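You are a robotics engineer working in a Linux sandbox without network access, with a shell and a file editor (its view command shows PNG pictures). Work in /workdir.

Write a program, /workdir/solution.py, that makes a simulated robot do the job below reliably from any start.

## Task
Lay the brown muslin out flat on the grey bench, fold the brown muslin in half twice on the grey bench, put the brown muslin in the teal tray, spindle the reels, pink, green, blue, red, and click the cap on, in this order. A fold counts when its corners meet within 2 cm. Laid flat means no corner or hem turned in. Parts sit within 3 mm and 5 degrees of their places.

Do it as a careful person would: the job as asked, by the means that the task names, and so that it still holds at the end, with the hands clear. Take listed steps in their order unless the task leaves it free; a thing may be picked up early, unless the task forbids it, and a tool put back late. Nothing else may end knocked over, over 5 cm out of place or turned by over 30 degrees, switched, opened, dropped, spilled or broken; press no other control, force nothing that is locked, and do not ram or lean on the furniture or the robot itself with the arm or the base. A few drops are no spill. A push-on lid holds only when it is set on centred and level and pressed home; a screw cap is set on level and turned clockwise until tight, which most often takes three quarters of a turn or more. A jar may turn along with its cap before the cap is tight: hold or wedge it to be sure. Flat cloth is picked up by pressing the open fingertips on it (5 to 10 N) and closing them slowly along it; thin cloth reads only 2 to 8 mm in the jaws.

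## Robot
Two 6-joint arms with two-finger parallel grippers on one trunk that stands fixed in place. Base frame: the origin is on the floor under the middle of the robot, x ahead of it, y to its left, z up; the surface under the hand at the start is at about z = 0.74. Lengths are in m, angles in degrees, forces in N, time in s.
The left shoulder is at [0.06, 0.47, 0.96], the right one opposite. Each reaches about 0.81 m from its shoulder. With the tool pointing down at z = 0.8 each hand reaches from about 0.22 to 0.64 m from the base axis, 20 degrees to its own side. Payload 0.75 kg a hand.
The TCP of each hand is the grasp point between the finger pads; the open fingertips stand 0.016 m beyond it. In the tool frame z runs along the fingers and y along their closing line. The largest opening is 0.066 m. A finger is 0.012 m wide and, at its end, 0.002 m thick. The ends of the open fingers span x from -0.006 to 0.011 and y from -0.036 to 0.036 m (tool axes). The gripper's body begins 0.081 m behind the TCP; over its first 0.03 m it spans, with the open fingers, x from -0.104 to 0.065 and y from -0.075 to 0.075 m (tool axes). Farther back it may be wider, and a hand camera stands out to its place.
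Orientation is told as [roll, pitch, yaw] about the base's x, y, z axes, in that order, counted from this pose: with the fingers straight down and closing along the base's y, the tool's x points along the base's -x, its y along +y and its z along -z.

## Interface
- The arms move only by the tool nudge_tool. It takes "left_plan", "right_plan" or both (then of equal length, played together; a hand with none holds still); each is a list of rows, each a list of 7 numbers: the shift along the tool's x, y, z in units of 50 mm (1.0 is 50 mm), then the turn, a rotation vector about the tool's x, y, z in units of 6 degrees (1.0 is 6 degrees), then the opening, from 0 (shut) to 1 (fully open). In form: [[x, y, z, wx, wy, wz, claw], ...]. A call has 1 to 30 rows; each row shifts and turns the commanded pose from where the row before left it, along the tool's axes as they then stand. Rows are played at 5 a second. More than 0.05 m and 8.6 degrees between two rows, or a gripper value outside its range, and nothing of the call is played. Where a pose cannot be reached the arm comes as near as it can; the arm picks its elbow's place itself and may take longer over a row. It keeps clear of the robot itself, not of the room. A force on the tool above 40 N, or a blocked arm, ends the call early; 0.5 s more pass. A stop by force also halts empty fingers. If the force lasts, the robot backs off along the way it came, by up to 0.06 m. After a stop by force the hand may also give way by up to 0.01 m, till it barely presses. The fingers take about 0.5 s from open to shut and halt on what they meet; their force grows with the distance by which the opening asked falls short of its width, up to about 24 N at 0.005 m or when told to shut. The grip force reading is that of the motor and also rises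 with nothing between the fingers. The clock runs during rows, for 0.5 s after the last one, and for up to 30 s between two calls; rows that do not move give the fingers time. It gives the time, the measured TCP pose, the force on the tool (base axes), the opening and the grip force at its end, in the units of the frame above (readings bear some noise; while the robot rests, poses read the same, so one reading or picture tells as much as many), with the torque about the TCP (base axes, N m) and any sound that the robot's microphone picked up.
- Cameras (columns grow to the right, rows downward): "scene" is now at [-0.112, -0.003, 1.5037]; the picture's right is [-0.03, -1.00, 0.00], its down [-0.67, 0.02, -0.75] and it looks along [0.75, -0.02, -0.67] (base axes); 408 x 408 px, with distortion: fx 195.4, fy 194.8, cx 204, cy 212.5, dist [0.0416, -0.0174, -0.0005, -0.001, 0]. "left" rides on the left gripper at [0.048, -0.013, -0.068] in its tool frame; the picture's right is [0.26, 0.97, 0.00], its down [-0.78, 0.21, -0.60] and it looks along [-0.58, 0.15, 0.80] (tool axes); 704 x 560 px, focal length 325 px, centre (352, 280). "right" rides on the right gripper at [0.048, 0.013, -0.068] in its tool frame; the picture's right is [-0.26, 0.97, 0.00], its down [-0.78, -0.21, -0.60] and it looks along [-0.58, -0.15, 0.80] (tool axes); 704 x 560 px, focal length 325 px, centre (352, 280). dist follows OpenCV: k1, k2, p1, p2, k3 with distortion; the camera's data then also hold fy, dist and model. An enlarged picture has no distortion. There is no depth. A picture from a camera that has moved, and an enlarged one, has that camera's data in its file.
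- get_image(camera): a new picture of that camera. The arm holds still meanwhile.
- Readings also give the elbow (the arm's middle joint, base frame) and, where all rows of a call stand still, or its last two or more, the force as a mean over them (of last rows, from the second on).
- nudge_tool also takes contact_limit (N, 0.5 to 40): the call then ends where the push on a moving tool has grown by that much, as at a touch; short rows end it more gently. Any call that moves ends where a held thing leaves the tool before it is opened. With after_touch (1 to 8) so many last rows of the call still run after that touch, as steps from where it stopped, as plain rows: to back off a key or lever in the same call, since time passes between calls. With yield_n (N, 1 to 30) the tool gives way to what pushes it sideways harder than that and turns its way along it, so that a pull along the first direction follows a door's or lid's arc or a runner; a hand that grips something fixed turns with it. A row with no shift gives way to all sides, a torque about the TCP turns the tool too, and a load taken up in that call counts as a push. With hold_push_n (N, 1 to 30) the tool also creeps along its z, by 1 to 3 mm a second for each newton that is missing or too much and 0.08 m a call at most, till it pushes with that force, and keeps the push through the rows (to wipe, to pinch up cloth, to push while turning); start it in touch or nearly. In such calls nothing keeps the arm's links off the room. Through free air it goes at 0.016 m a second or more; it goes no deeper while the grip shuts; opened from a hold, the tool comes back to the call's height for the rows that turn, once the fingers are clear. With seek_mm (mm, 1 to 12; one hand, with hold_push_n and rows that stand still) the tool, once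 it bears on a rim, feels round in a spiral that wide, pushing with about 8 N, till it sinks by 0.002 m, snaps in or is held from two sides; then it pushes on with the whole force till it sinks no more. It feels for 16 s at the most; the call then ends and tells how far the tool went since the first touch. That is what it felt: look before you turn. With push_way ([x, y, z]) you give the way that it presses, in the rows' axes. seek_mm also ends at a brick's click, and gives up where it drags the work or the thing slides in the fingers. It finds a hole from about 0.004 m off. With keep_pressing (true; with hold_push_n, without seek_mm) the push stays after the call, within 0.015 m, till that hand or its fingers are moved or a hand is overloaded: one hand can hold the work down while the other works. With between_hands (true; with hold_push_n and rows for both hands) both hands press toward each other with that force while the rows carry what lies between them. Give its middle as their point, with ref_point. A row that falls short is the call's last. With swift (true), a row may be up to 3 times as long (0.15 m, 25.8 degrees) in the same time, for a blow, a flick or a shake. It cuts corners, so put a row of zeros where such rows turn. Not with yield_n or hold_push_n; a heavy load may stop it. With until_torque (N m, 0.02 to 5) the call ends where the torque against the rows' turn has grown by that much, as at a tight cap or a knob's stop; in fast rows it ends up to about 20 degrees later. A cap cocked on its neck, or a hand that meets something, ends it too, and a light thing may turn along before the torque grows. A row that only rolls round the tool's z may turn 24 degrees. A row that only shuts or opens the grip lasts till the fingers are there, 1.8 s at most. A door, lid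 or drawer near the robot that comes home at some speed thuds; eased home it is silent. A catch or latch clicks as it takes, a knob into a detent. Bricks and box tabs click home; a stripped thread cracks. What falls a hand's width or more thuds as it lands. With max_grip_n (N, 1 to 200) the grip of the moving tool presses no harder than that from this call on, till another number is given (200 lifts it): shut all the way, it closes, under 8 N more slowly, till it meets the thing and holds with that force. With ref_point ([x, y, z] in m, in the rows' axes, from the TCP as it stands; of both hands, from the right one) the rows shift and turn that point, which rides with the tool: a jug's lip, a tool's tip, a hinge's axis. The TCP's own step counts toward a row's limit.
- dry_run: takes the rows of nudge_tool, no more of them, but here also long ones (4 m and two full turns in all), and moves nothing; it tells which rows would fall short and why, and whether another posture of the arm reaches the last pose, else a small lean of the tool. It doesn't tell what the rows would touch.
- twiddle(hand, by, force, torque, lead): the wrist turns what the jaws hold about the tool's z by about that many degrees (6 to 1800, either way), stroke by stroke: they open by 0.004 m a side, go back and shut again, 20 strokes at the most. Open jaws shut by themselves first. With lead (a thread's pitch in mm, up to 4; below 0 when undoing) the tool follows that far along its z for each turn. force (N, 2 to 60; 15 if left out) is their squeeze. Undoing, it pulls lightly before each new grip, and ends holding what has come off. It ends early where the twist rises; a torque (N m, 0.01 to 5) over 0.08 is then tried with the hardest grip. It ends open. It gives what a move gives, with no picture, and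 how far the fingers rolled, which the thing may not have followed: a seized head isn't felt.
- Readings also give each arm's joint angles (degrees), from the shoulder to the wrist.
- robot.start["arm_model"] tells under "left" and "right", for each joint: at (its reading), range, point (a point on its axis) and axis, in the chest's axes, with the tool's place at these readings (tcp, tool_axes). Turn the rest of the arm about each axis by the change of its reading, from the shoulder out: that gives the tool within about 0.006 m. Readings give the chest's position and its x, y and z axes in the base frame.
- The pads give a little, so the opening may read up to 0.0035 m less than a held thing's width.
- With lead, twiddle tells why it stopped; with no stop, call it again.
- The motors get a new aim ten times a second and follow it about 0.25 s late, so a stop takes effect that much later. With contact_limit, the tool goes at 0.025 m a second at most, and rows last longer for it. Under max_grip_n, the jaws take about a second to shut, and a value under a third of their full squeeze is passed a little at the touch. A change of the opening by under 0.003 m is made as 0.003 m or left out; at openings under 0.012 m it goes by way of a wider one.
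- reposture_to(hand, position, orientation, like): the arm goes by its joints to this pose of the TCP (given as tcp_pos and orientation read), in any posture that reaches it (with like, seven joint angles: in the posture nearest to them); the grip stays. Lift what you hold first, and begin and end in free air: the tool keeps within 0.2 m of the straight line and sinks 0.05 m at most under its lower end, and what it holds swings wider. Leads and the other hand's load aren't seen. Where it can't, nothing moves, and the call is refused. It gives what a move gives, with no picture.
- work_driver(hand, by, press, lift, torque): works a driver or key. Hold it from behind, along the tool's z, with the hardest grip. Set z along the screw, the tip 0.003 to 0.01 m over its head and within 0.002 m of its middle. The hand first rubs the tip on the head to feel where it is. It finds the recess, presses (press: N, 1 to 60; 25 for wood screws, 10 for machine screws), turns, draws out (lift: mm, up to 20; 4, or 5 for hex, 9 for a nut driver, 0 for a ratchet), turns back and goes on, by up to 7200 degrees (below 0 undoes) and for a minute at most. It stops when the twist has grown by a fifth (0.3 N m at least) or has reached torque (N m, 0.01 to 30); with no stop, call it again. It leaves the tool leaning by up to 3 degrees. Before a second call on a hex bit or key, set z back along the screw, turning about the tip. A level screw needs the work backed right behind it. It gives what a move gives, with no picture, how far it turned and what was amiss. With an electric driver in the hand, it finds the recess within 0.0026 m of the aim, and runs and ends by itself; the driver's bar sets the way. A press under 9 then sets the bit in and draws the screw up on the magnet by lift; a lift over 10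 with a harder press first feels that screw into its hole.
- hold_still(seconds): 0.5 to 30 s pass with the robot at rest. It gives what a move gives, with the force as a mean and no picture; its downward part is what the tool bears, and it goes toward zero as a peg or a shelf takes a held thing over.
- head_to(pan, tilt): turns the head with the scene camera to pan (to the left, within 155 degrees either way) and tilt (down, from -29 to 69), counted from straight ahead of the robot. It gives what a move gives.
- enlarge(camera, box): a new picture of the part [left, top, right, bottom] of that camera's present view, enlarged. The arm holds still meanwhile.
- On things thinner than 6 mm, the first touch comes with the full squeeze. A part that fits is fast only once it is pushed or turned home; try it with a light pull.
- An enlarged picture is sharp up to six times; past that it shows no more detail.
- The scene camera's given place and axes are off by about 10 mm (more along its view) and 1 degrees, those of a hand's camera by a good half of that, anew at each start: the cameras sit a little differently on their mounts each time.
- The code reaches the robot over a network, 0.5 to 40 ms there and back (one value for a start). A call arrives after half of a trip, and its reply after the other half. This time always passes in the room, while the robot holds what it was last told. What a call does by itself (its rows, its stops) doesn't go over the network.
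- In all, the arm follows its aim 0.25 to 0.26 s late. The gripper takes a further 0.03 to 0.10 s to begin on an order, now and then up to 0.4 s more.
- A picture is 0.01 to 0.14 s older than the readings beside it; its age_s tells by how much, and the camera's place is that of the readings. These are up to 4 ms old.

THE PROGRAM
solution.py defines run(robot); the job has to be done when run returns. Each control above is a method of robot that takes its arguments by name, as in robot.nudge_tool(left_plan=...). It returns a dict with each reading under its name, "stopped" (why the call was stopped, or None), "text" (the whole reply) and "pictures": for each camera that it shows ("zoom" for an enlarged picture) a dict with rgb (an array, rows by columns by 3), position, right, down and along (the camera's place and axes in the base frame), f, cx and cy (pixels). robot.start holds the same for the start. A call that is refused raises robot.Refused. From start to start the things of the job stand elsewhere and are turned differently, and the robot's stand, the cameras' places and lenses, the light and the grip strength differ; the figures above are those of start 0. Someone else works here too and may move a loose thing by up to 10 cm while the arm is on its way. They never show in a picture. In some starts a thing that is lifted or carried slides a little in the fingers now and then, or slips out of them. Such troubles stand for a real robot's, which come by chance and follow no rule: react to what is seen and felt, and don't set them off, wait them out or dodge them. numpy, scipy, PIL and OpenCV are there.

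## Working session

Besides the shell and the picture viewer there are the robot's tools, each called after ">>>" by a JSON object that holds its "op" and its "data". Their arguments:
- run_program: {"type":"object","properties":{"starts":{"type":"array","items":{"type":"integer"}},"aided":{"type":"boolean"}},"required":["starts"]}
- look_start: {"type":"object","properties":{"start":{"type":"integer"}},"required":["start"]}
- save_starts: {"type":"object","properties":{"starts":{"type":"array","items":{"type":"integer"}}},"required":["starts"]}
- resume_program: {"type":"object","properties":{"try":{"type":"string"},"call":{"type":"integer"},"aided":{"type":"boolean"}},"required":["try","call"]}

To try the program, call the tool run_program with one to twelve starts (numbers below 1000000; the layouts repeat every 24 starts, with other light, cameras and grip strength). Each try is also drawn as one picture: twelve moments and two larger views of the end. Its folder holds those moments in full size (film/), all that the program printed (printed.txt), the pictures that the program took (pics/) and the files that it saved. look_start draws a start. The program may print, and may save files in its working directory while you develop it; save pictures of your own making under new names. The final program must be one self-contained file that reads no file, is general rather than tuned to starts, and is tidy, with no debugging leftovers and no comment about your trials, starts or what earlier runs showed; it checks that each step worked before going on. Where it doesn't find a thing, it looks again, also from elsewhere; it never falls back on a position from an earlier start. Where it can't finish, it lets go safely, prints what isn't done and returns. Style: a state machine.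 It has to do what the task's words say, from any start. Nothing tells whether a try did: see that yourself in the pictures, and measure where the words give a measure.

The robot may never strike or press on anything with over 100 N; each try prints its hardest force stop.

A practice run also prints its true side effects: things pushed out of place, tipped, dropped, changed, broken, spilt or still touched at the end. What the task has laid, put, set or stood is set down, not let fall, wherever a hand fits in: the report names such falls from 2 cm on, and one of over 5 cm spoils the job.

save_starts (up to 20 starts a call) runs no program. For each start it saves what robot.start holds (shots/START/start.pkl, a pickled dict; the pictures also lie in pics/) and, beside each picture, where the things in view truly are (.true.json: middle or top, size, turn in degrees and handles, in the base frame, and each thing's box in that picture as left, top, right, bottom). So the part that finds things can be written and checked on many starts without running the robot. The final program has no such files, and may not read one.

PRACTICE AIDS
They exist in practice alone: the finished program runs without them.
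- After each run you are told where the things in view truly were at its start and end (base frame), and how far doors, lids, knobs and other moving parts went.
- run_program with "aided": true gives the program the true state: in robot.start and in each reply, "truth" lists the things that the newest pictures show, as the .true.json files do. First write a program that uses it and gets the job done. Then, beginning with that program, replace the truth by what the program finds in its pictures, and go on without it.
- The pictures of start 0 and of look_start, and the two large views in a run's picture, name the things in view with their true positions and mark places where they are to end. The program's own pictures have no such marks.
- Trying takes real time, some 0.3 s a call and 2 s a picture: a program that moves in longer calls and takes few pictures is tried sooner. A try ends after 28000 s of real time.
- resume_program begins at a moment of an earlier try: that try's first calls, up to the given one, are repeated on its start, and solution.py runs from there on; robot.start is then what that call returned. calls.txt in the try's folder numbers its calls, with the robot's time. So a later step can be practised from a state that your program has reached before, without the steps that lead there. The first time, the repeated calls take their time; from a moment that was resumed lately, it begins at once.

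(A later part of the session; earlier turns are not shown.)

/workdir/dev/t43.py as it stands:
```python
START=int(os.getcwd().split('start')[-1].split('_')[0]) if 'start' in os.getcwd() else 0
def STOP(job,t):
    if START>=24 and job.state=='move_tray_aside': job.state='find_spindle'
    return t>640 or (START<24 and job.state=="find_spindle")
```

View /workdir/view/a.png

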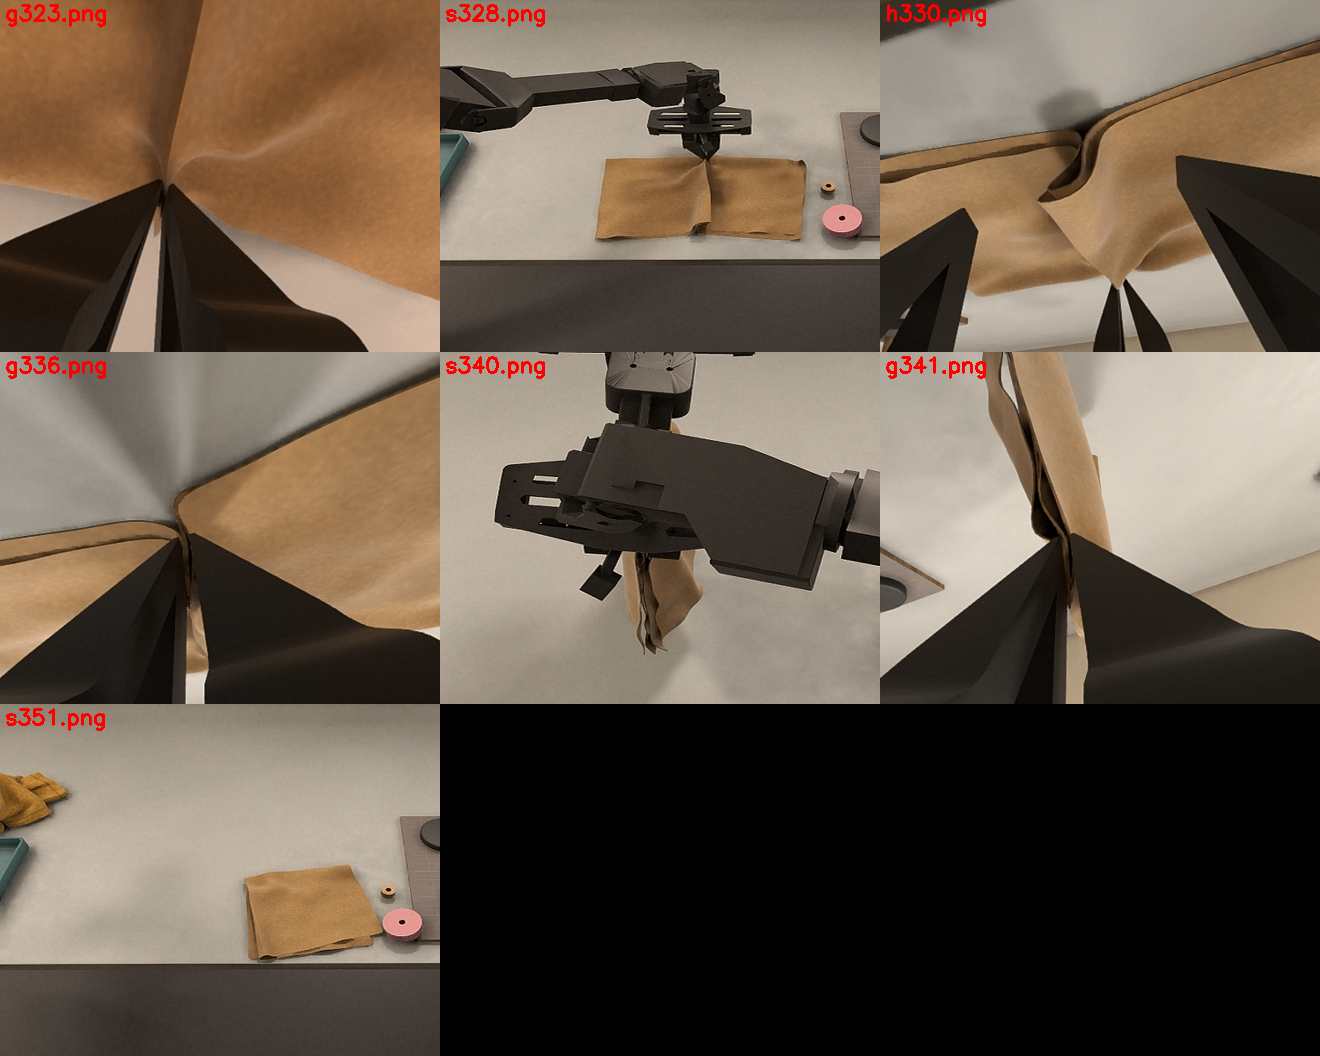

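```bash
cd /workdir; wc -l src/*.py dev/t44.py dev/t43.py; cat dev/t44.py; cat dev/queue.txt
```

```text
   327 src/a_geometry.py
   143 src/b_rig.py
   352 src/c_vision.py
   250 src/d_calibration.py
    73 src/e_handling.py
   136 src/f_parts.py
   526 src/g_muslin.py
   424 src/h_spindle.py
   194 src/y_job.py
     6 src/z_run.py
    25 dev/t44.py
     4 dev/t43.py
  2460 total
def STOP(job,t): return job.state!='fold_twice'
def _pop():
    L=open('/workdir/dev/queue.txt').read().splitlines(); open('/workdir/dev/queue.txt','w').write('\n'.join(L[1:])); return eval('dict('+L[0]+')')
def pk(rig,tag):
    rig.call('get_image',camera='scene'); c=tcorners(rig); log('>>',tag,f3((c[0]-c[1])*1000,0),f3((c[3]-c[2])*1000,0),'|',f3((c[0]-c[2])*1000,0),f3((c[1]-c[2])*1000,0),f3(c[1]),f3(c[2]))
def fold2(self, sheet):
    V=dict(pull=0.04,up=0.01,rise=0.005,bite=0.016,opening=0.042); V.update(_pop()); log(V); rig=self.rig
    near_right, far_right, far_left, near_left = (tip.corner for tip in sheet.corners())
    crease, hems = (far_left + far_right) / 2, (near_left + near_right) / 2
    along = unit(crease - hems)
    left = self.take_one('left',self.edge_grip("left", crease, -along, heading(along))); pk(rig,'pinched')
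    self.carry({"left": [(at_height(left.spot+V['pull']*along, BENCH_Z + V['up']), left.axes)]}, 0.012); pk(rig,'pulled')
    near_right,_,_,near_left=(tip.corner for tip in self.see().corners())
    hems=(near_left + near_right) / 2
    right = self.close_grip("right", hems, V['bite'] * along, heading(along), V['opening'])
    self.hover({"right": right})
    shift=self.see_close("right", right.spot).edge_shift(hems, along, 0.03, 0.06); log('shift',f3(shift))
    self.take_ridge("right", right, shift, V['rise']); pk(rig,'ridge')
    self.drape_square(((0.0, 0.11), (0.0, 0.2)), np.array([self.front, self.right + 0.095]), SQUARE_DRAPE); pk(rig,'laid')
    self.is_folded(self.see(),2)
Muslin.fold_twice=fold2
_peek=peek
def peek(rig,tag,*a):
    pk(rig,tag); 
    if tag=='lifted': save(f's{rig.ncall:03d}',rig.scene_view(np.array([rig.tip('right')+(0.07,0,-0.08)]),0.17))
```

```bash
cd /workdir; cat src/g_muslin.py
```

```text
# ---------------------------------------------------------------- the muslin

# The open fingers of a grip stand on both sides of a tip ("across"), on the cloth ("on"), or just inside a straight "edge".
Grip = namedtuple("Grip", "kind target spot axes opening")

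PINCH_OPENING, PINCH_PRESS = 0.042, 6.0
BITE = 0.017            # a corner sticks out that far beyond a grip across it
EDGE_INSET = 0.012      # a grip at an edge lies that far inside it
FLAP = 0.06             # a pinch leaves a kink, so it keeps that far from the corners
CLOSE_SPAN = 0.152      # between the fingertips, when they hold the second crease
CLOSE_LEAN = 24.0       # the right hand then leans that far, to leave room for the left
FOUR_LAYERS = 0.002     # the least that they read in the jaws
# Distance still to go and height of a hand that lays a hanging cloth out behind it, in cloth lengths.
LAY_ROUTE = ((1.15, 1.06), (1.15, 0.92), (0.8, 0.85), (0.57, 0.64), (0.36, 0.43), (0.18, 0.22), (0.06, 0.1), (0.0, 0.055))
# Share of the way and height of a hand that trails a hanging cloth out.
TRAIL_ROUTE = ((0.0, 0.46), (0.15, 0.42), (0.4, 0.33), (0.65, 0.24), (0.85, 0.17), (1.0, 0.11))
# Distance from the bench's front edge, height and tilt of hands that lay the cloth out toward that edge, its flap beyond it.
FLAT_ROUTE = ((0.32, 0.31, 0), (0.32, 0.27, 0), (0.21, 0.25, 0), (0.14, 0.19, -5), (0.07, 0.125, -15), (0.01, 0.08, -25),
              (-0.025, 0.055, -30), (-0.025, 0.018, -30))
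# Distance from the bench's front edge and height of hands that hang the cloth before that edge and draw it up over it.
OPEN_DRAPE = ((0.07, 0.33), (0.02, 0.35), (-0.05, 0.35)), ((-0.05, 0.2), (0.05, 0.18), (0.14, 0.135), (0.24, 0.07), (0.3, 0.03), (0.325, 0.014))
FOLDED_DRAPE = ((0.07, 0.21), (-0.04, 0.21), (-0.04, 0.1)), ((0.03, 0.085), (0.1, 0.05), (0.155, 0.025), (0.175, 0.01))
# The same for the twice folded cloth, at the bench's edge and at the tray's wall, with the tilt of the right hand.
SQUARE_DRAPE = ((-0.035, 0.2, 0), (-0.035, 0.1, 0)), ((0.03, 0.088, 0), (0.1, 0.05, -12), (0.15, 0.025, -25), (0.172, 0.011, -25))
TRAY_DRAPE = ((-0.035, 0.23, 0), (-0.035, 0.13, 0)), ((0.03, 0.118, 0), (0.1, 0.08, 0), (0.16, 0.043, 0), (0.19, 0.016, 0))


def bench_pose(spot, axes, rise=0.0):
    """The pose with the fingertips that far above the spot."""
    return tip_pose(at_height(spot, BENCH_Z + 0.002 + rise + FINGERTIP_HALF_WIDTH * abs(axes[2, 0])), axes)


def tilted(axes, degrees):
    """The axes turned so that the fingers point that much farther ahead of the robot."""
    return turn([0.0, -np.radians(degrees), 0.0]) @ axes


def hover_pose(grip):
    """The pose from which the hand's camera sees the spot of the grip."""
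    return bench_pose(grip.spot - 0.04 * grip.axes[:2, 2], grip.axes, 0.05)


class Muslin:
    """Spreading, folding and carrying the muslin on the free part of the bench."""

    def __init__(self, rig, front, right, posts):
        self.rig, self.front, self.right, self.posts = rig, front, right, posts
        self.place = np.array([front + 0.032, max(right + 0.02, -0.04)])    # of the near right corner, laid flat
        self.square_middle = min(right + 0.088, 0.023)                      # y of the twice folded cloth
        self.near = np.array([front + 0.2, right + 0.15])
        self.chance = np.random.default_rng(0)

    # -- looking

    def see(self):
        zone = at_height(rectangle((self.front + 0.21, self.right + 0.2), (0.46, 0.6), 0.0), BENCH_Z)
        sheet = Sheet(self.rig.scene_view(zone), Chart((self.front - 0.002, -0.45), (0.95, 0.7), 0.0015), self.near, 0.004)
        self.near = sheet.middle
        snap(self.rig, sheet)  #D
        return sheet

    def see_close(self, hand, spot, radius=0.075):
        low = np.maximum(spot - radius, [self.front, -np.inf])
        view = self.rig.look(hand)
        save(f'h{self.rig.ncall:03d}', view)  #D
        return Sheet(view, Chart(low, spot + radius, radius / 110), spot, 0.0006)

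    @staticmethod
    def is_flat(sheet):
        tips = sheet.corners(0.15)
        sides = [norm(a.corner - b.corner) for a, b in zip(tips, tips[1:] + tips[:1])]
        return (all(abs(tip.angle - 90) < 9 and tip.crooked < 0.007 and tip.blunt < 0.008 for tip in tips)
                and min(sides) > CLOTH_SIDE - 0.017 and sheet.share > 0.94)

    def is_flat_but_near(self, sheet):
        """Whether the cloth lies flat as far as it lies on the bench, but too near to its edge."""
        _, right, left, _ = sheet.corners(0.12)
        hem, reach = left.corner - right.corner, (left.corner[0] + right.corner[0]) / 2 - self.front
        return (all(abs(tip.angle - 90) < 9 and tip.crooked < 0.007 and tip.blunt < 0.008 for tip in (left, right))
                and norm(hem) > CLOTH_SIDE - 0.017 and abs(heading(hem) - 90) < 12 and sheet.share > 0.96 * min(reach / CLOTH_SIDE, 1.0)
                and 0.22 < min(left.corner[0], right.corner[0]) - self.front < CLOTH_SIDE + 0.012)

    def see_in_tray(self, tray):
        corners = rectangle(tray[:2], np.full(2, TRAY_SIZE - 0.008), tray[2])
        view = self.rig.scene_view(at_height(corners, BENCH_Z), 0.02)
        sheet = Sheet(view, Chart(corners.min(0), corners.max(0), 0.001), tray, 0.004, TRAY_FLOOR)
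        snap(self.rig, sheet)  #D
        return sheet

    @staticmethod
    def is_folded(sheet, times):
        """Whether the outline is that of the cloth folded so many times, edge on edge, with its crease across the bench."""
        tips = sheet.corners()
        over = np.array([norm(a.corner - b.corner) for a, b in zip(tips, tips[1:] + tips[:1])]) - np.tile(
            [CLOTH_SIDE / 2, CLOTH_SIDE / times], 2)
        log('   folded', times, f3(over * 1000, 0), f3(sheet.share * 2 ** times, 2))  #D
        return (all(abs(tip.angle - 90) < 22 and tip.blunt < 0.014 for tip in tips) and -0.016 < over.min()
                and over.max() < 0.013 and sheet.share * 2 ** times < 1.12)

    def lies_ready(self, sheet):
        """Whether the cloth lies flat, and where both hands can fold it."""
        return self.is_flat(sheet) and sheet.edge[:, 0].min() > self.front + 0.003 and all(self.side_grips(sheet).values())

    # -- taking hold

    def fits(self, hand, spot, axes, opening):
        fingers, pose = spot + np.outer((1, -1), opening / 2 * axes[:2, 1]), bench_pose(spot, axes)
        return (fingers[:, 0].min() > self.front + 0.002 and fingers[:, 1].min() > self.right - 0.065
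                and clearance(hand, pose, opening, self.posts) > 0.006 and platform_gap(pose) > 0.004)

    def plan_grip(self, hand, sheet, target, yaw=None):
        """The cost of the best way for that hand to pinch the cloth at the target, and that grip; or None."""
        arm, options = self.rig.arms[hand], []
        wanted = arm.heading_to(target) if yaw is None else yaw
        for turned in range(-60, 61, 15):
            spot = sheet.pinch_spot(target, wanted + turned, PINCH_OPENING)
            axes = None if spot is None else arm.level_grip(at_height(spot, BENCH_Z), wanted + turned)
            if axes is not None and self.fits(hand, spot, axes, PINCH_OPENING):
                options.append((abs(turned) / (100 if yaw is None else 30) + 100 * norm(spot - target) + (lean_of(axes) / 25) ** 2,
                                Grip("on", target, spot, axes, PINCH_OPENING)))
        return min(options, key=lambda option: option[0], default=None)

    @staticmethod
    def straddles(sheet, tip, yaw):
        """Spots and openings for a grip across the tip, the best first."""
        ways = ((sheet.straddle_spot(tip, yaw, opening, share * BITE), opening)
                for share in (1.0, 0.85, 0.7) for opening in (0.064, 0.054))
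        return ((spot, opening) for spot, opening in ways if spot is not None)

    def plan_tip(self, hand, sheet, tip):
        """Like plan_grip, for a grip across the tip or else as near to it as can be."""
        arm, options = self.rig.arms[hand], [self.plan_grip(hand, sheet, tip.point)]
        for turned in range(-110, 111, 10):
            yaw = arm.heading_to(tip.point) + turned
            askew = abs(wrap(yaw - heading(tip.inward), 180))
            for rank, (spot, opening) in enumerate(self.straddles(sheet, tip, yaw) if askew < 35 else ()):
                axes = arm.level_grip(at_height(spot, BENCH_Z), yaw)
                if axes is not None and self.fits(hand, spot, axes, opening):
                    options.append((askew / 40 + abs(turned) / 150 + rank / 5 + (lean_of(axes) / 25) ** 2,
                                    Grip("across", tip.point, spot, axes, opening)))
                    break
        return min(filter(None, options), key=lambda option: option[0], default=None)

    def edge_grip(self, hand, point, inward, yaw):
        """The grip just inside that point of an edge, or None."""
        spot = point + EDGE_INSET * inward
        axes = self.rig.arms[hand].level_grip(at_height(spot, BENCH_Z), yaw)
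        if axes is None or not self.fits(hand, spot, axes, PINCH_OPENING):
            return None
        return Grip("edge", point, spot, axes, PINCH_OPENING)

    def side_grips(self, sheet, along=None):
        """The grips on the left and the right hem, that far from the near corners or else in the middle."""
        near_right, far_right, far_left, near_left = sheet.corners()
        if along is None:
            points = {"left": (near_left.corner + far_left.corner) / 2, "right": (near_right.corner + far_right.corner) / 2}
        else:
            points = {"left": sheet.beside(near_left.index, -along), "right": sheet.beside(near_right.index, along)}
        return {h: self.edge_grip(h, points[h], inward, heading(inward))
                for h in HANDS for inward in [unit(points[OTHER[h]] - points[h])]}

    def hover(self, grips):
        travel(self.rig, {h: hover_pose(g) for h, g in grips.items()}, 0.86, opening={h: FULL_OPENING for h in grips}, step=0.045)

    def aim(self, hand, grip):
        """The grip as the hand's own camera sees it from just above."""
        sheet = self.see_close(hand, grip.spot)
        if grip.kind == "edge":
            shift = sheet.edge_shift(grip.target, unit(grip.spot - grip.target), 0.0, 0.024)
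            return grip._replace(target=grip.target + shift, spot=grip.spot + shift)
        tips = [tip for tip in sheet.tips(0.024) if grip.kind == "across" and norm(tip.point - grip.target) < 0.03]
        for tip in sorted(tips, key=lambda tip: norm(tip.point - grip.target)):
            for spot, opening in self.straddles(sheet, tip, yaw_of(grip.axes)):
                if self.fits(hand, spot, grip.axes, opening):
                    return grip._replace(target=tip.point, spot=spot, opening=opening)
        spot = sheet.pinch_spot(grip.spot, yaw_of(grip.axes), PINCH_OPENING)
        if spot is None or norm(spot - grip.spot) > 0.035 or not self.fits(hand, spot, grip.axes, PINCH_OPENING):
            raise Trouble("the muslin is not where it was seen")
        return grip._replace(kind="on", spot=spot, opening=PINCH_OPENING)

    def holds(self, hand):
        return self.rig.jaws[hand] == 0 and self.rig.opening(hand) > 0.0005

    def take(self, hand, grip):
        """From just above, press the open fingertips down and shut them slowly; gives the grip as it was made."""
        rig = self.rig
        for _ in range(3):
            grip = self.aim(hand, grip)
            opening, press = grip.opening, PINCH_PRESS - (grip.kind == "across")
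            down = bench_pose(grip.spot, grip.axes)
            rig.move({hand: bench_pose(grip.spot, grip.axes, 0.015)}, within=0.002, opening={hand: opening})
            if norm(rig.pose(hand)[0] - down[0]) > 0.025:
                raise Trouble("a hand did not get down to the muslin")
            rig.follow({hand: [down, rig.arms[hand].pressing_pose(*down, -0.7 * press * UP)]}, step=0.008, pressing=True)
            rig.set_jaws({hand: opening}, rows=2, **pushing_down(rig, hand, press))
            log('  pressed', grip.kind, f3(grip.spot), 'yaw', round(yaw_of(grip.axes)), st(rig, hand))  #D
            for _ in range(4):
                if not rig.set_jaws({hand: 0.0}, rows=1 + int(rig.jaws[hand] / 0.007), **pushing_down(rig, hand, press)):
                    break
                rig.jaws[hand], rig.aim[hand] = rig.opening(hand), read_pose(rig.reading, hand)
            rig.follow({hand: [down, bench_pose(grip.spot, grip.axes, 0.015)]}, step=0.012)
            log('  shut', st(rig, hand)); save(f'g{rig.ncall:03d}', rig.look(hand))  #D
            if self.holds(hand):
                return grip
            rig.move({hand: hover_pose(grip)}, opening={hand: FULL_OPENING})
        raise Trouble("the fingers did not catch the muslin")

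    # -- carrying

    def carry(self, routes, step=0.03, within=None):
        """Take the cloth through waypoints (tip, axes), the hands leaning as far as their arms need."""
        rig = self.rig
        poses = {h: [reachable_pose(rig, h, tip, axes) for tip, axes in route] for h, route in routes.items()}
        stopped = rig.follow(poses, step=step) or rig.correct({h: route[-1] for h, route in poses.items()}, within)
        if stopped or not all(self.holds(hand) for hand in routes):
            raise Trouble("the muslin slipped out of the fingers")

    def glide(self, goals, step=0.035):
        """Carry the cloth straight to each hand's (tip, axes)."""
        rig, routes = self.rig, {}
        shares = np.linspace(0, 1, 2 + int(max(norm(tip - rig.tip(h)) for h, (tip, _) in goals.items()) / 0.07))[1:]
        for hand, (tip, axes) in goals.items():
            here, now, last = rig.tip(hand), rig.pose(hand)[1], reachable_pose(rig, hand, tip, axes)[1]
            routes[hand] = [(here + t * (tip - here), now @ turn(t * rotvec_of(now.T @ last))) for t in shares]
        self.carry(routes, step)

    def stretch(self, most):
        """Move the hands apart until the cloth holds them back; tells how far apart they keep it taut."""
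        rig, gain = self.rig, 0.016
        while True:
            apart = rig.tip("left") - rig.tip("right")
            if norm(apart) > most - 0.008:
                return min(norm(apart), most)
            self.carry({h: [(rig.tip(h) + SIDE[h] * 0.008 * unit(apart), rig.pose(h)[1])] for h in HANDS})
            gain, last = norm(rig.tip("left") - rig.tip("right")) - norm(apart), gain
            log('   stretch', f3(norm(apart) + gain), f3(gain), f3(rig.force('right')[1] - rig.force('left')[1], 1))  #D
            if gain + last < 0.02:
                return norm(apart) - 0.004

    def let_go(self, hands, opening=0.04, rows=2):
        """Open the hands where they are and lift them off."""
        rig = self.rig
        rig.set_jaws({h: opening for h in hands}, rows)
        rig.follow({h: [reachable_pose(rig, h, rig.tip(h) + 0.05 * UP, rig.pose(h)[1])] for h in hands}, step=0.02)

    def release(self, hands, opening=0.04, rows=2):
        self.let_go(hands, opening, rows)
        park(self.rig, hands)
< truncated lines 251-293 >
...      return self.take(hand, grip)

    def trail(self, hand, sheet, first, last):
        """Hang the cloth up by the hand that holds it, and trail it out between two places."""
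        axes = pointing(self.rig.arms[hand].heading_to((first + last) / 2))
        route = [(at_height(first + t * (last - first), BENCH_Z + up), axes) for t, up in TRAIL_ROUTE]
        self.glide({hand: (at_height((self.rig.tip(hand)[:2] + sheet.middle) / 2, BENCH_Z + 0.22), axes)})
        self.glide({hand: route[0]})
        self.carry({hand: route[1:]}, step=0.025)

    def lay_down(self, hand):
        self.glide({hand: (at_height(self.rig.tip(hand), BENCH_Z + 0.03), pointing(yaw_of(self.rig.pose(hand)[1])))})
        self.release([hand])

    def fetch(self, sheet):
        """Lift the cloth with whichever hand reaches it, and lay it on the free part of the bench."""
        choice = self.choose_tip(sheet, sheet.tips(), HANDS)
        if choice is None:
            plans = [(*plan, hand) for hand in HANDS for point in sheet.edge[::25] for plan in [self.plan_grip(hand, sheet, point)] if plan]
            choice = min(plans, key=lambda plan: plan[0] + self.chance.random())[:0:-1] if plans else ("left", None)
        self.take_one(*choice)
        self.trail(choice[0], sheet, *np.array([[self.front + 0.08, self.right + 0.09], [self.front + 0.26, self.right + 0.1]]))
        self.lay_down(choice[0])

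    def take_crosswise(self, sheet):
        """Trail the cloth out from the left hand. It then ends in a corner, and the right hand takes it beside that."""
        first, last = np.array([self.front + 0.1, self.right + 0.05]), np.array([self.front + 0.2, self.right + 0.42])
        for _ in range(3):
            self.trail("left", sheet, first, last)
            sheet = self.see()
            end = sheet.tip_toward(heading(first - last))
            plans = [plan for way in (1, -1) for plan in [self.plan_grip("right", sheet, sheet.beside(end.index, way * FLAP))] if plan]
            log('  trail', f3(norm(end.point - last)), len(plans))  #D
            if plans and norm(end.point - last) > 0.3:
                self.take_one("right", min(plans, key=lambda plan: plan[0])[1])
                return
            self.lay_down("left")
            sheet = self.see()
            self.take_one(*self.choose_tip(sheet, [sheet.tip_toward(heading(first - last))], ["left"]) or ("left", None))
        raise Trouble("the muslin does not trail out")

    def open_up(self, sheet):
        """Lay the cloth out as a triangle; the left hand then changes over to the hem that juts out of it."""
        rig = self.rig
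        self.take_crosswise(sheet)
        apart = np.clip(norm(rig.tip("left") - rig.tip("right")) - 0.02, 0.22, 0.38)
        axes = {h: pointing(-SIDE[h] * 35) for h in HANDS}
        self.glide({h: (np.array([self.front + 0.08, self.right + 0.22 + SIDE[h] * apart / 2, BENCH_Z + 0.3]), axes[h])
                    for h in HANDS})
        apart = self.stretch(0.43)
        routes = {h: [(np.array([self.front + 0.31 - 0.25 * back, self.right + 0.04 + apart * (h == "left"), BENCH_Z + 0.25 * up]),
                       axes[h]) for back, up in LAY_ROUTE] for h in HANDS}
        self.glide({h: route[0] for h, route in routes.items()})
        self.carry({h: route[1:] for h, route in routes.items()}, step=0.022)
        self.release(["left"])
        checkpoint(JOB[0], 'triangle')  #D
        sheet = self.see()
        tip = sheet.tip_toward(162).index
        inward = perp(unit(sheet.beside(tip, -0.02) - sheet.beside(tip, -0.1)))
        self.take_one("left", self.edge_grip("left", sheet.beside(tip, -FLAP), inward, heading(inward)))
        self.lay_by_hem(sheet)

    def plan_hem(self, sheet):
        """Both hands' grips beside the part of the outline that looks most like a hem, or None."""
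        choices = []
        for a, b in itertools.permutations(sheet.tips(), 2):
            length, inward = norm(b.point - a.point), perp(unit(b.point - a.point))
            bow = np.abs((sheet.arc(a.index, b.index) - a.point) @ inward).max()
            rest = sheet.arc(b.index, a.index)
            rest = rest[(rest - a.point) @ inward > FLAP - 0.005]
            if not (0.24 < length < 0.365 and bow < 0.04 and len(rest)):
                continue
            right, left = sorted((rest[0], rest[-1]), key=lambda point: point[1])
            plans = {hand: self.plan_grip(hand, sheet, point, heading(left - right) - 90)
                     for hand, point in (("left", left), ("right", right))}
            log('  hem', f3(a.point), f3(b.point), [p and f3(p[0], 1) for p in plans.values()])  #D
            if all(plans.values()) and hands_apart({h: hover_pose(grip) for h, (_, grip) in plans.items()}) > 0.03:
                doubt = abs(length - 0.338) / 0.03 + bow / 0.012 + corner_doubt(a) + corner_doubt(b) - 2 * inward[0]
                choices.append((doubt + sum(cost for cost, _ in plans.values()) / 4 + self.chance.random(),
                                {h: grip for h, (_, grip) in plans.items()}))
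        return min(choices, key=lambda choice: choice[0])[1] if choices else None

    def take_both(self, grips):
        if not all(grips.values()):
            raise Trouble("the muslin is out of reach")
        self.hover(grips)
        return {hand: self.take(hand, grip) for hand, grip in grips.items()}

    def lay_by_hem(self, sheet):
        """Hang the cloth from both hands and draw it over the bench's edge, so that its lower hem lies open."""
        rig = self.rig
        span = (rig.tip("left") - rig.tip("right"))[:2]
        apart, centre, middle = norm(span) - 0.015, rig.tip("right")[:2] + span / 2, self.place[1] + CLOTH_SIDE / 2 + 0.005
        axes = {h: pointing(np.clip(wrap(yaw_of(rig.pose(h)[1]) + 90 - heading(span)), -80, 80)) for h in HANDS}
        self.glide({h: (at_height(centre + SIDE[h] * apart / 2 * unit(span) + 0.4 * (sheet.middle - centre), BENCH_Z + 0.15),
                        pointing(yaw_of(rig.pose(h)[1]))) for h in HANDS})
        self.glide({h: (np.array([self.front + 0.12, middle + SIDE[h] * apart / 2, BENCH_Z + 0.33]), axes[h]) for h in HANDS})
        log('  lay rough', f3(apart))  #D
        self.drape(middle, self.stretch(CLOTH_SIDE - 0.03), axes, OPEN_DRAPE)
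        self.release(HANDS)

    def lay_flat(self, grips):
        """Lay the cloth out toward the robot, with the flap beyond the grips hanging over the edge, and draw that up."""
        rig, grips = self.rig, self.take_both(grips)
        apart, middle = norm(grips["left"].spot - grips["right"].spot) - 0.002, self.place[1] + CLOTH_SIDE / 2 - 0.015
        self.glide({h: (at_height(grip.spot + (0.06, 0.0), BENCH_Z + 0.16), grip.axes) for h, grip in grips.items()})
        routes = {h: [(np.array([self.front + x, middle + SIDE[h] * apart / 2, BENCH_Z + up]), tilted(pointing(-SIDE[h] * 90), tilt))
                      for x, up, tilt in FLAT_ROUTE] for h in HANDS}
        log('  lay fine', f3(apart))  #D
        self.glide({h: route[0] for h, route in routes.items()})
        self.carry({h: route[1:] for h, route in routes.items()}, step=0.022)
        checkpoint(JOB[0], 'overhang')  #D
        self.slide(self.see(), middle)

    def slide(self, sheet, middle):
        """Press the fingertips on the cloth behind its far corners, and slide it on until it lies well on the bench."""
        rig, strokes = self.rig, {}
        for hand, behind in (("left", 0.06), ("right", 0.09)):
            side = sheet.edge[SIDE[hand] * (sheet.edge[:, 1] - middle) > 0.08]
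            far = max(side[:, 0].max(initial=0.0), self.front + 0.21)
            spots = [np.array([x - behind, middle + SIDE[hand] * (CLOTH_SIDE / 2 - 0.035)])
                     for x in np.linspace(far, self.place[0] + CLOTH_SIDE, 5)]
            axes = reachable_pose(rig, hand, at_height(spots[-1], BENCH_Z + 0.002), pointing(rig.arms[hand].heading_to(spots[2])))[1]
            strokes[hand] = [rig.arms[hand].pressing_pose(*bench_pose(spot, axes), -(2.5 + lean_of(axes) / 10) * UP) for spot in spots]
        for hand, ((place, axes), *_) in strokes.items():
            if rig.jaws[hand] == 0:
                self.let_go([hand], 0.03)
            travel(rig, {hand: (place + 0.025 * UP, axes)}, 0.83, opening={hand: 0.008})
            rig.follow({hand: [(place, axes)]}, step=0.01, pressing=True)
            log('  press', st(rig, hand))  #D
        rig.follow({h: stroke[1:] for h, stroke in strokes.items()}, step=0.012, pressing=True)
        log('  drawn', *[st(rig, h) for h in HANDS])  #D
        rig.follow({h: [(stroke[-1][0] + 0.05 * UP, stroke[-1][1])] for h, stroke in strokes.items()}, step=0.015)
        park(rig)

    def drape(self, middle, apart, axes, route):
        """Hang the cloth in front of the bench and draw it up over the edge, which strokes its hem out."""
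        for part, step in zip(route, (0.03, 0.023)):
            self.carry({h: [(np.array([self.front + x, middle + SIDE[h] * apart / 2, BENCH_Z + up]), axes[h]) for x, up in part]
                        for h in HANDS}, step)

    # -- folding

    def fold_once(self, sheet):
        """Lift the cloth by the middles of two hems, so that its halves hang together, and lay them down."""
        grips = self.take_both(self.side_grips(sheet))
        checkpoint(JOB[0], 'gripped')  #D
        self.carry({h: [(at_height(grip.spot, BENCH_Z + up), grip.axes) for up in (0.08, 0.2)] for h, grip in grips.items()}, 0.025)
        peek(self.rig, 'lifted')  #D
        apart = norm(grips["left"].spot - grips["right"].spot) - 0.002
        self.drape(self.right + 0.16, apart, {h: pointing(-SIDE[h] * 90) for h in HANDS}, FOLDED_DRAPE)
        self.release(HANDS, 0.03, rows=4)
        peek(self.rig, 'once')  #D

    def fold_twice(self, sheet):
        """Lift the strip by the middles of its long edges, turn it in the air and lay it down as a square."""
        near_right, far_right, far_left, near_left = (tip.corner for tip in sheet.corners())
        crease, hems = (far_left + far_right) / 2, (near_left + near_right) / 2
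        along = unit(crease - hems)
        left = self.edge_grip("left", crease, -along, heading(along))
        if left is None:
            raise Trouble("the muslin is out of reach")
        right = self.close_grip("right", hems, 0.016 * along, heading(along), PINCH_OPENING)
        self.hover({"left": left, "right": right})
        left = self.take("left", left)
        self.carry({"left": [(at_height(left.spot, BENCH_Z + 0.062), left.axes)]}, 0.012)
        self.take_ridge("right", right, self.see_close("right", right.spot).edge_shift(hems, along, 0.03, 0.06), 0.007)
        checkpoint(JOB[0], 'gripped2')  #D
        self.drape_square(((0.0, 0.11), (0.0, 0.2)), np.array([self.front, self.right + 0.088]), SQUARE_DRAPE)

    def lay_in_tray(self, sheet, tray):
        """Lift the square by the ends of its crease and lay it in the tray, which stands beside it."""
        _, far_right, far_left, _ = (tip.corner for tip in sheet.corners())
        along = unit(far_left - far_right)
        grips = {h: self.close_grip(h, corner, 0.007 * perp(along) - SIDE[h] * 0.018 * along, heading(along), 0.03)
                 for h, corner in (("left", far_left), ("right", far_right))}
        self.hover(grips)
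        for hand, grip in grips.items():
            near, inward = self.see_close(hand, grip.target), -SIDE[hand] * along
            self.take_ridge(hand, grip, near.edge_shift(grip.target + 0.025 * inward, perp(along), 0.0, 0.02)
                            + near.edge_shift(grip.target + 0.04 * perp(along), inward, 0.0, 0.02), 0.003)
            self.carry({hand: [(at_height(self.rig.tip(hand), BENCH_Z + 0.018), grip.axes)]}, 0.012)
        checkpoint(JOB[0], 'gripped3')  #D
        self.drape_square(((0.01, 0.05), (0.05, 0.13), (0.1, 0.23)), tray[:2] - (TRAY_SIZE / 2, 0.015), TRAY_DRAPE)

    def close_grip(self, hand, target, inset, yaw, opening):
        """A grip with both hands close together and turned alike."""
        axes = pointing(yaw, CLOSE_LEAN * (hand == "right"))
        axes = reachable_pose(self.rig, hand, at_height(target + inset, BENCH_Z + 0.03), axes)[1]
        return Grip("edge", target, target + inset, axes, opening)

    def take_ridge(self, hand, grip, shift, rise):
        """Shut the fingers round a fold that stands up, without pressing on it, which would drag the top layer."""
        rig, spot = self.rig, grip.spot + shift
        rise += grip.opening / 2 * abs(grip.axes[2, 1])
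        for lower in (0.0, 0.003, 0.006):
            rig.move({hand: bench_pose(spot, grip.axes, rise + 0.022)}, within=0.002, opening={hand: grip.opening})
            rig.move({hand: bench_pose(spot, grip.axes, rise - lower)}, within=0.0015, step=0.008)
            log('  ridge', f3(grip.spot), f3(shift), st(rig, hand))  #D
            rig.set_jaws({hand: 0.0})
            log('  shut', st(rig, hand)); save(f'g{rig.ncall:03d}', rig.look(hand))  #D
            if rig.opening(hand) >= FOUR_LAYERS:
                return
            rig.set_jaws({hand: grip.opening})
        raise Trouble("the fingers did not catch all layers")

    def drape_square(self, lift, edge, route):
        """Lift the cloth by its second crease, hang it before an edge and draw it up over that."""
        left, right = (self.rig.tip(h) for h in HANDS)
        start, yaw, apart = (left + right)[:2] / 2, heading(left - right), min(norm(left - right) - 0.002, CLOSE_SPAN)

        def carry(stations, step):
            self.carry({h: [(at_height(middle + SIDE[h] * apart / 2 * toward(way), BENCH_Z + up),
                             tilted(pointing(way, CLOSE_LEAN), tilt) if h == "right" else pointing(way))
                            for middle, up, way, tilt in stations] for h in HANDS}, step)

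        carry([(start + back * perp(toward(yaw)), up, yaw, 0) for back, up in lift], 0.023)
        peek(self.rig, 'lifted', PAIRS[1]); log('  lifted w', self.rig.opening('left'), self.rig.opening('right'), f3(self.rig.tip('left') - self.rig.tip('right'))); save(f'g{self.rig.ncall:03d}', self.rig.look('right'))  #D
        start, end = start + lift[-1][0] * perp(toward(yaw)), edge + (0.07, 0.0)
        carry([(start + t * (end - start), lift[-1][1], yaw + t * (90 - yaw), 0) for t in (0.25, 0.5, 0.75, 1.0)], 0.022)
        for part, step in zip(route, (0.03, 0.022)):
            carry([(edge + (x, 0.0), up, 90, tilt) for x, up, tilt in part], step)
        self.release(HANDS, 0.03, rows=4)
        peek(self.rig, 'laid', PAIRS[1])  #D

    def take_off(self, sheet, tray):
        """Lift the cloth off the tray."""
        posts = self.posts
        self.posts = posts + [(*point, 0.006, BENCH_Z + TRAY_HEIGHT) for point in
                              polygon_edges(rectangle(tray[:2], np.full(2, TRAY_SIZE - 0.005), tray[2]), 0.0, 22, 0.0)[0][:, :2]]
        try:
            self.fetch(sheet)
        finally:
            self.posts = posts
```

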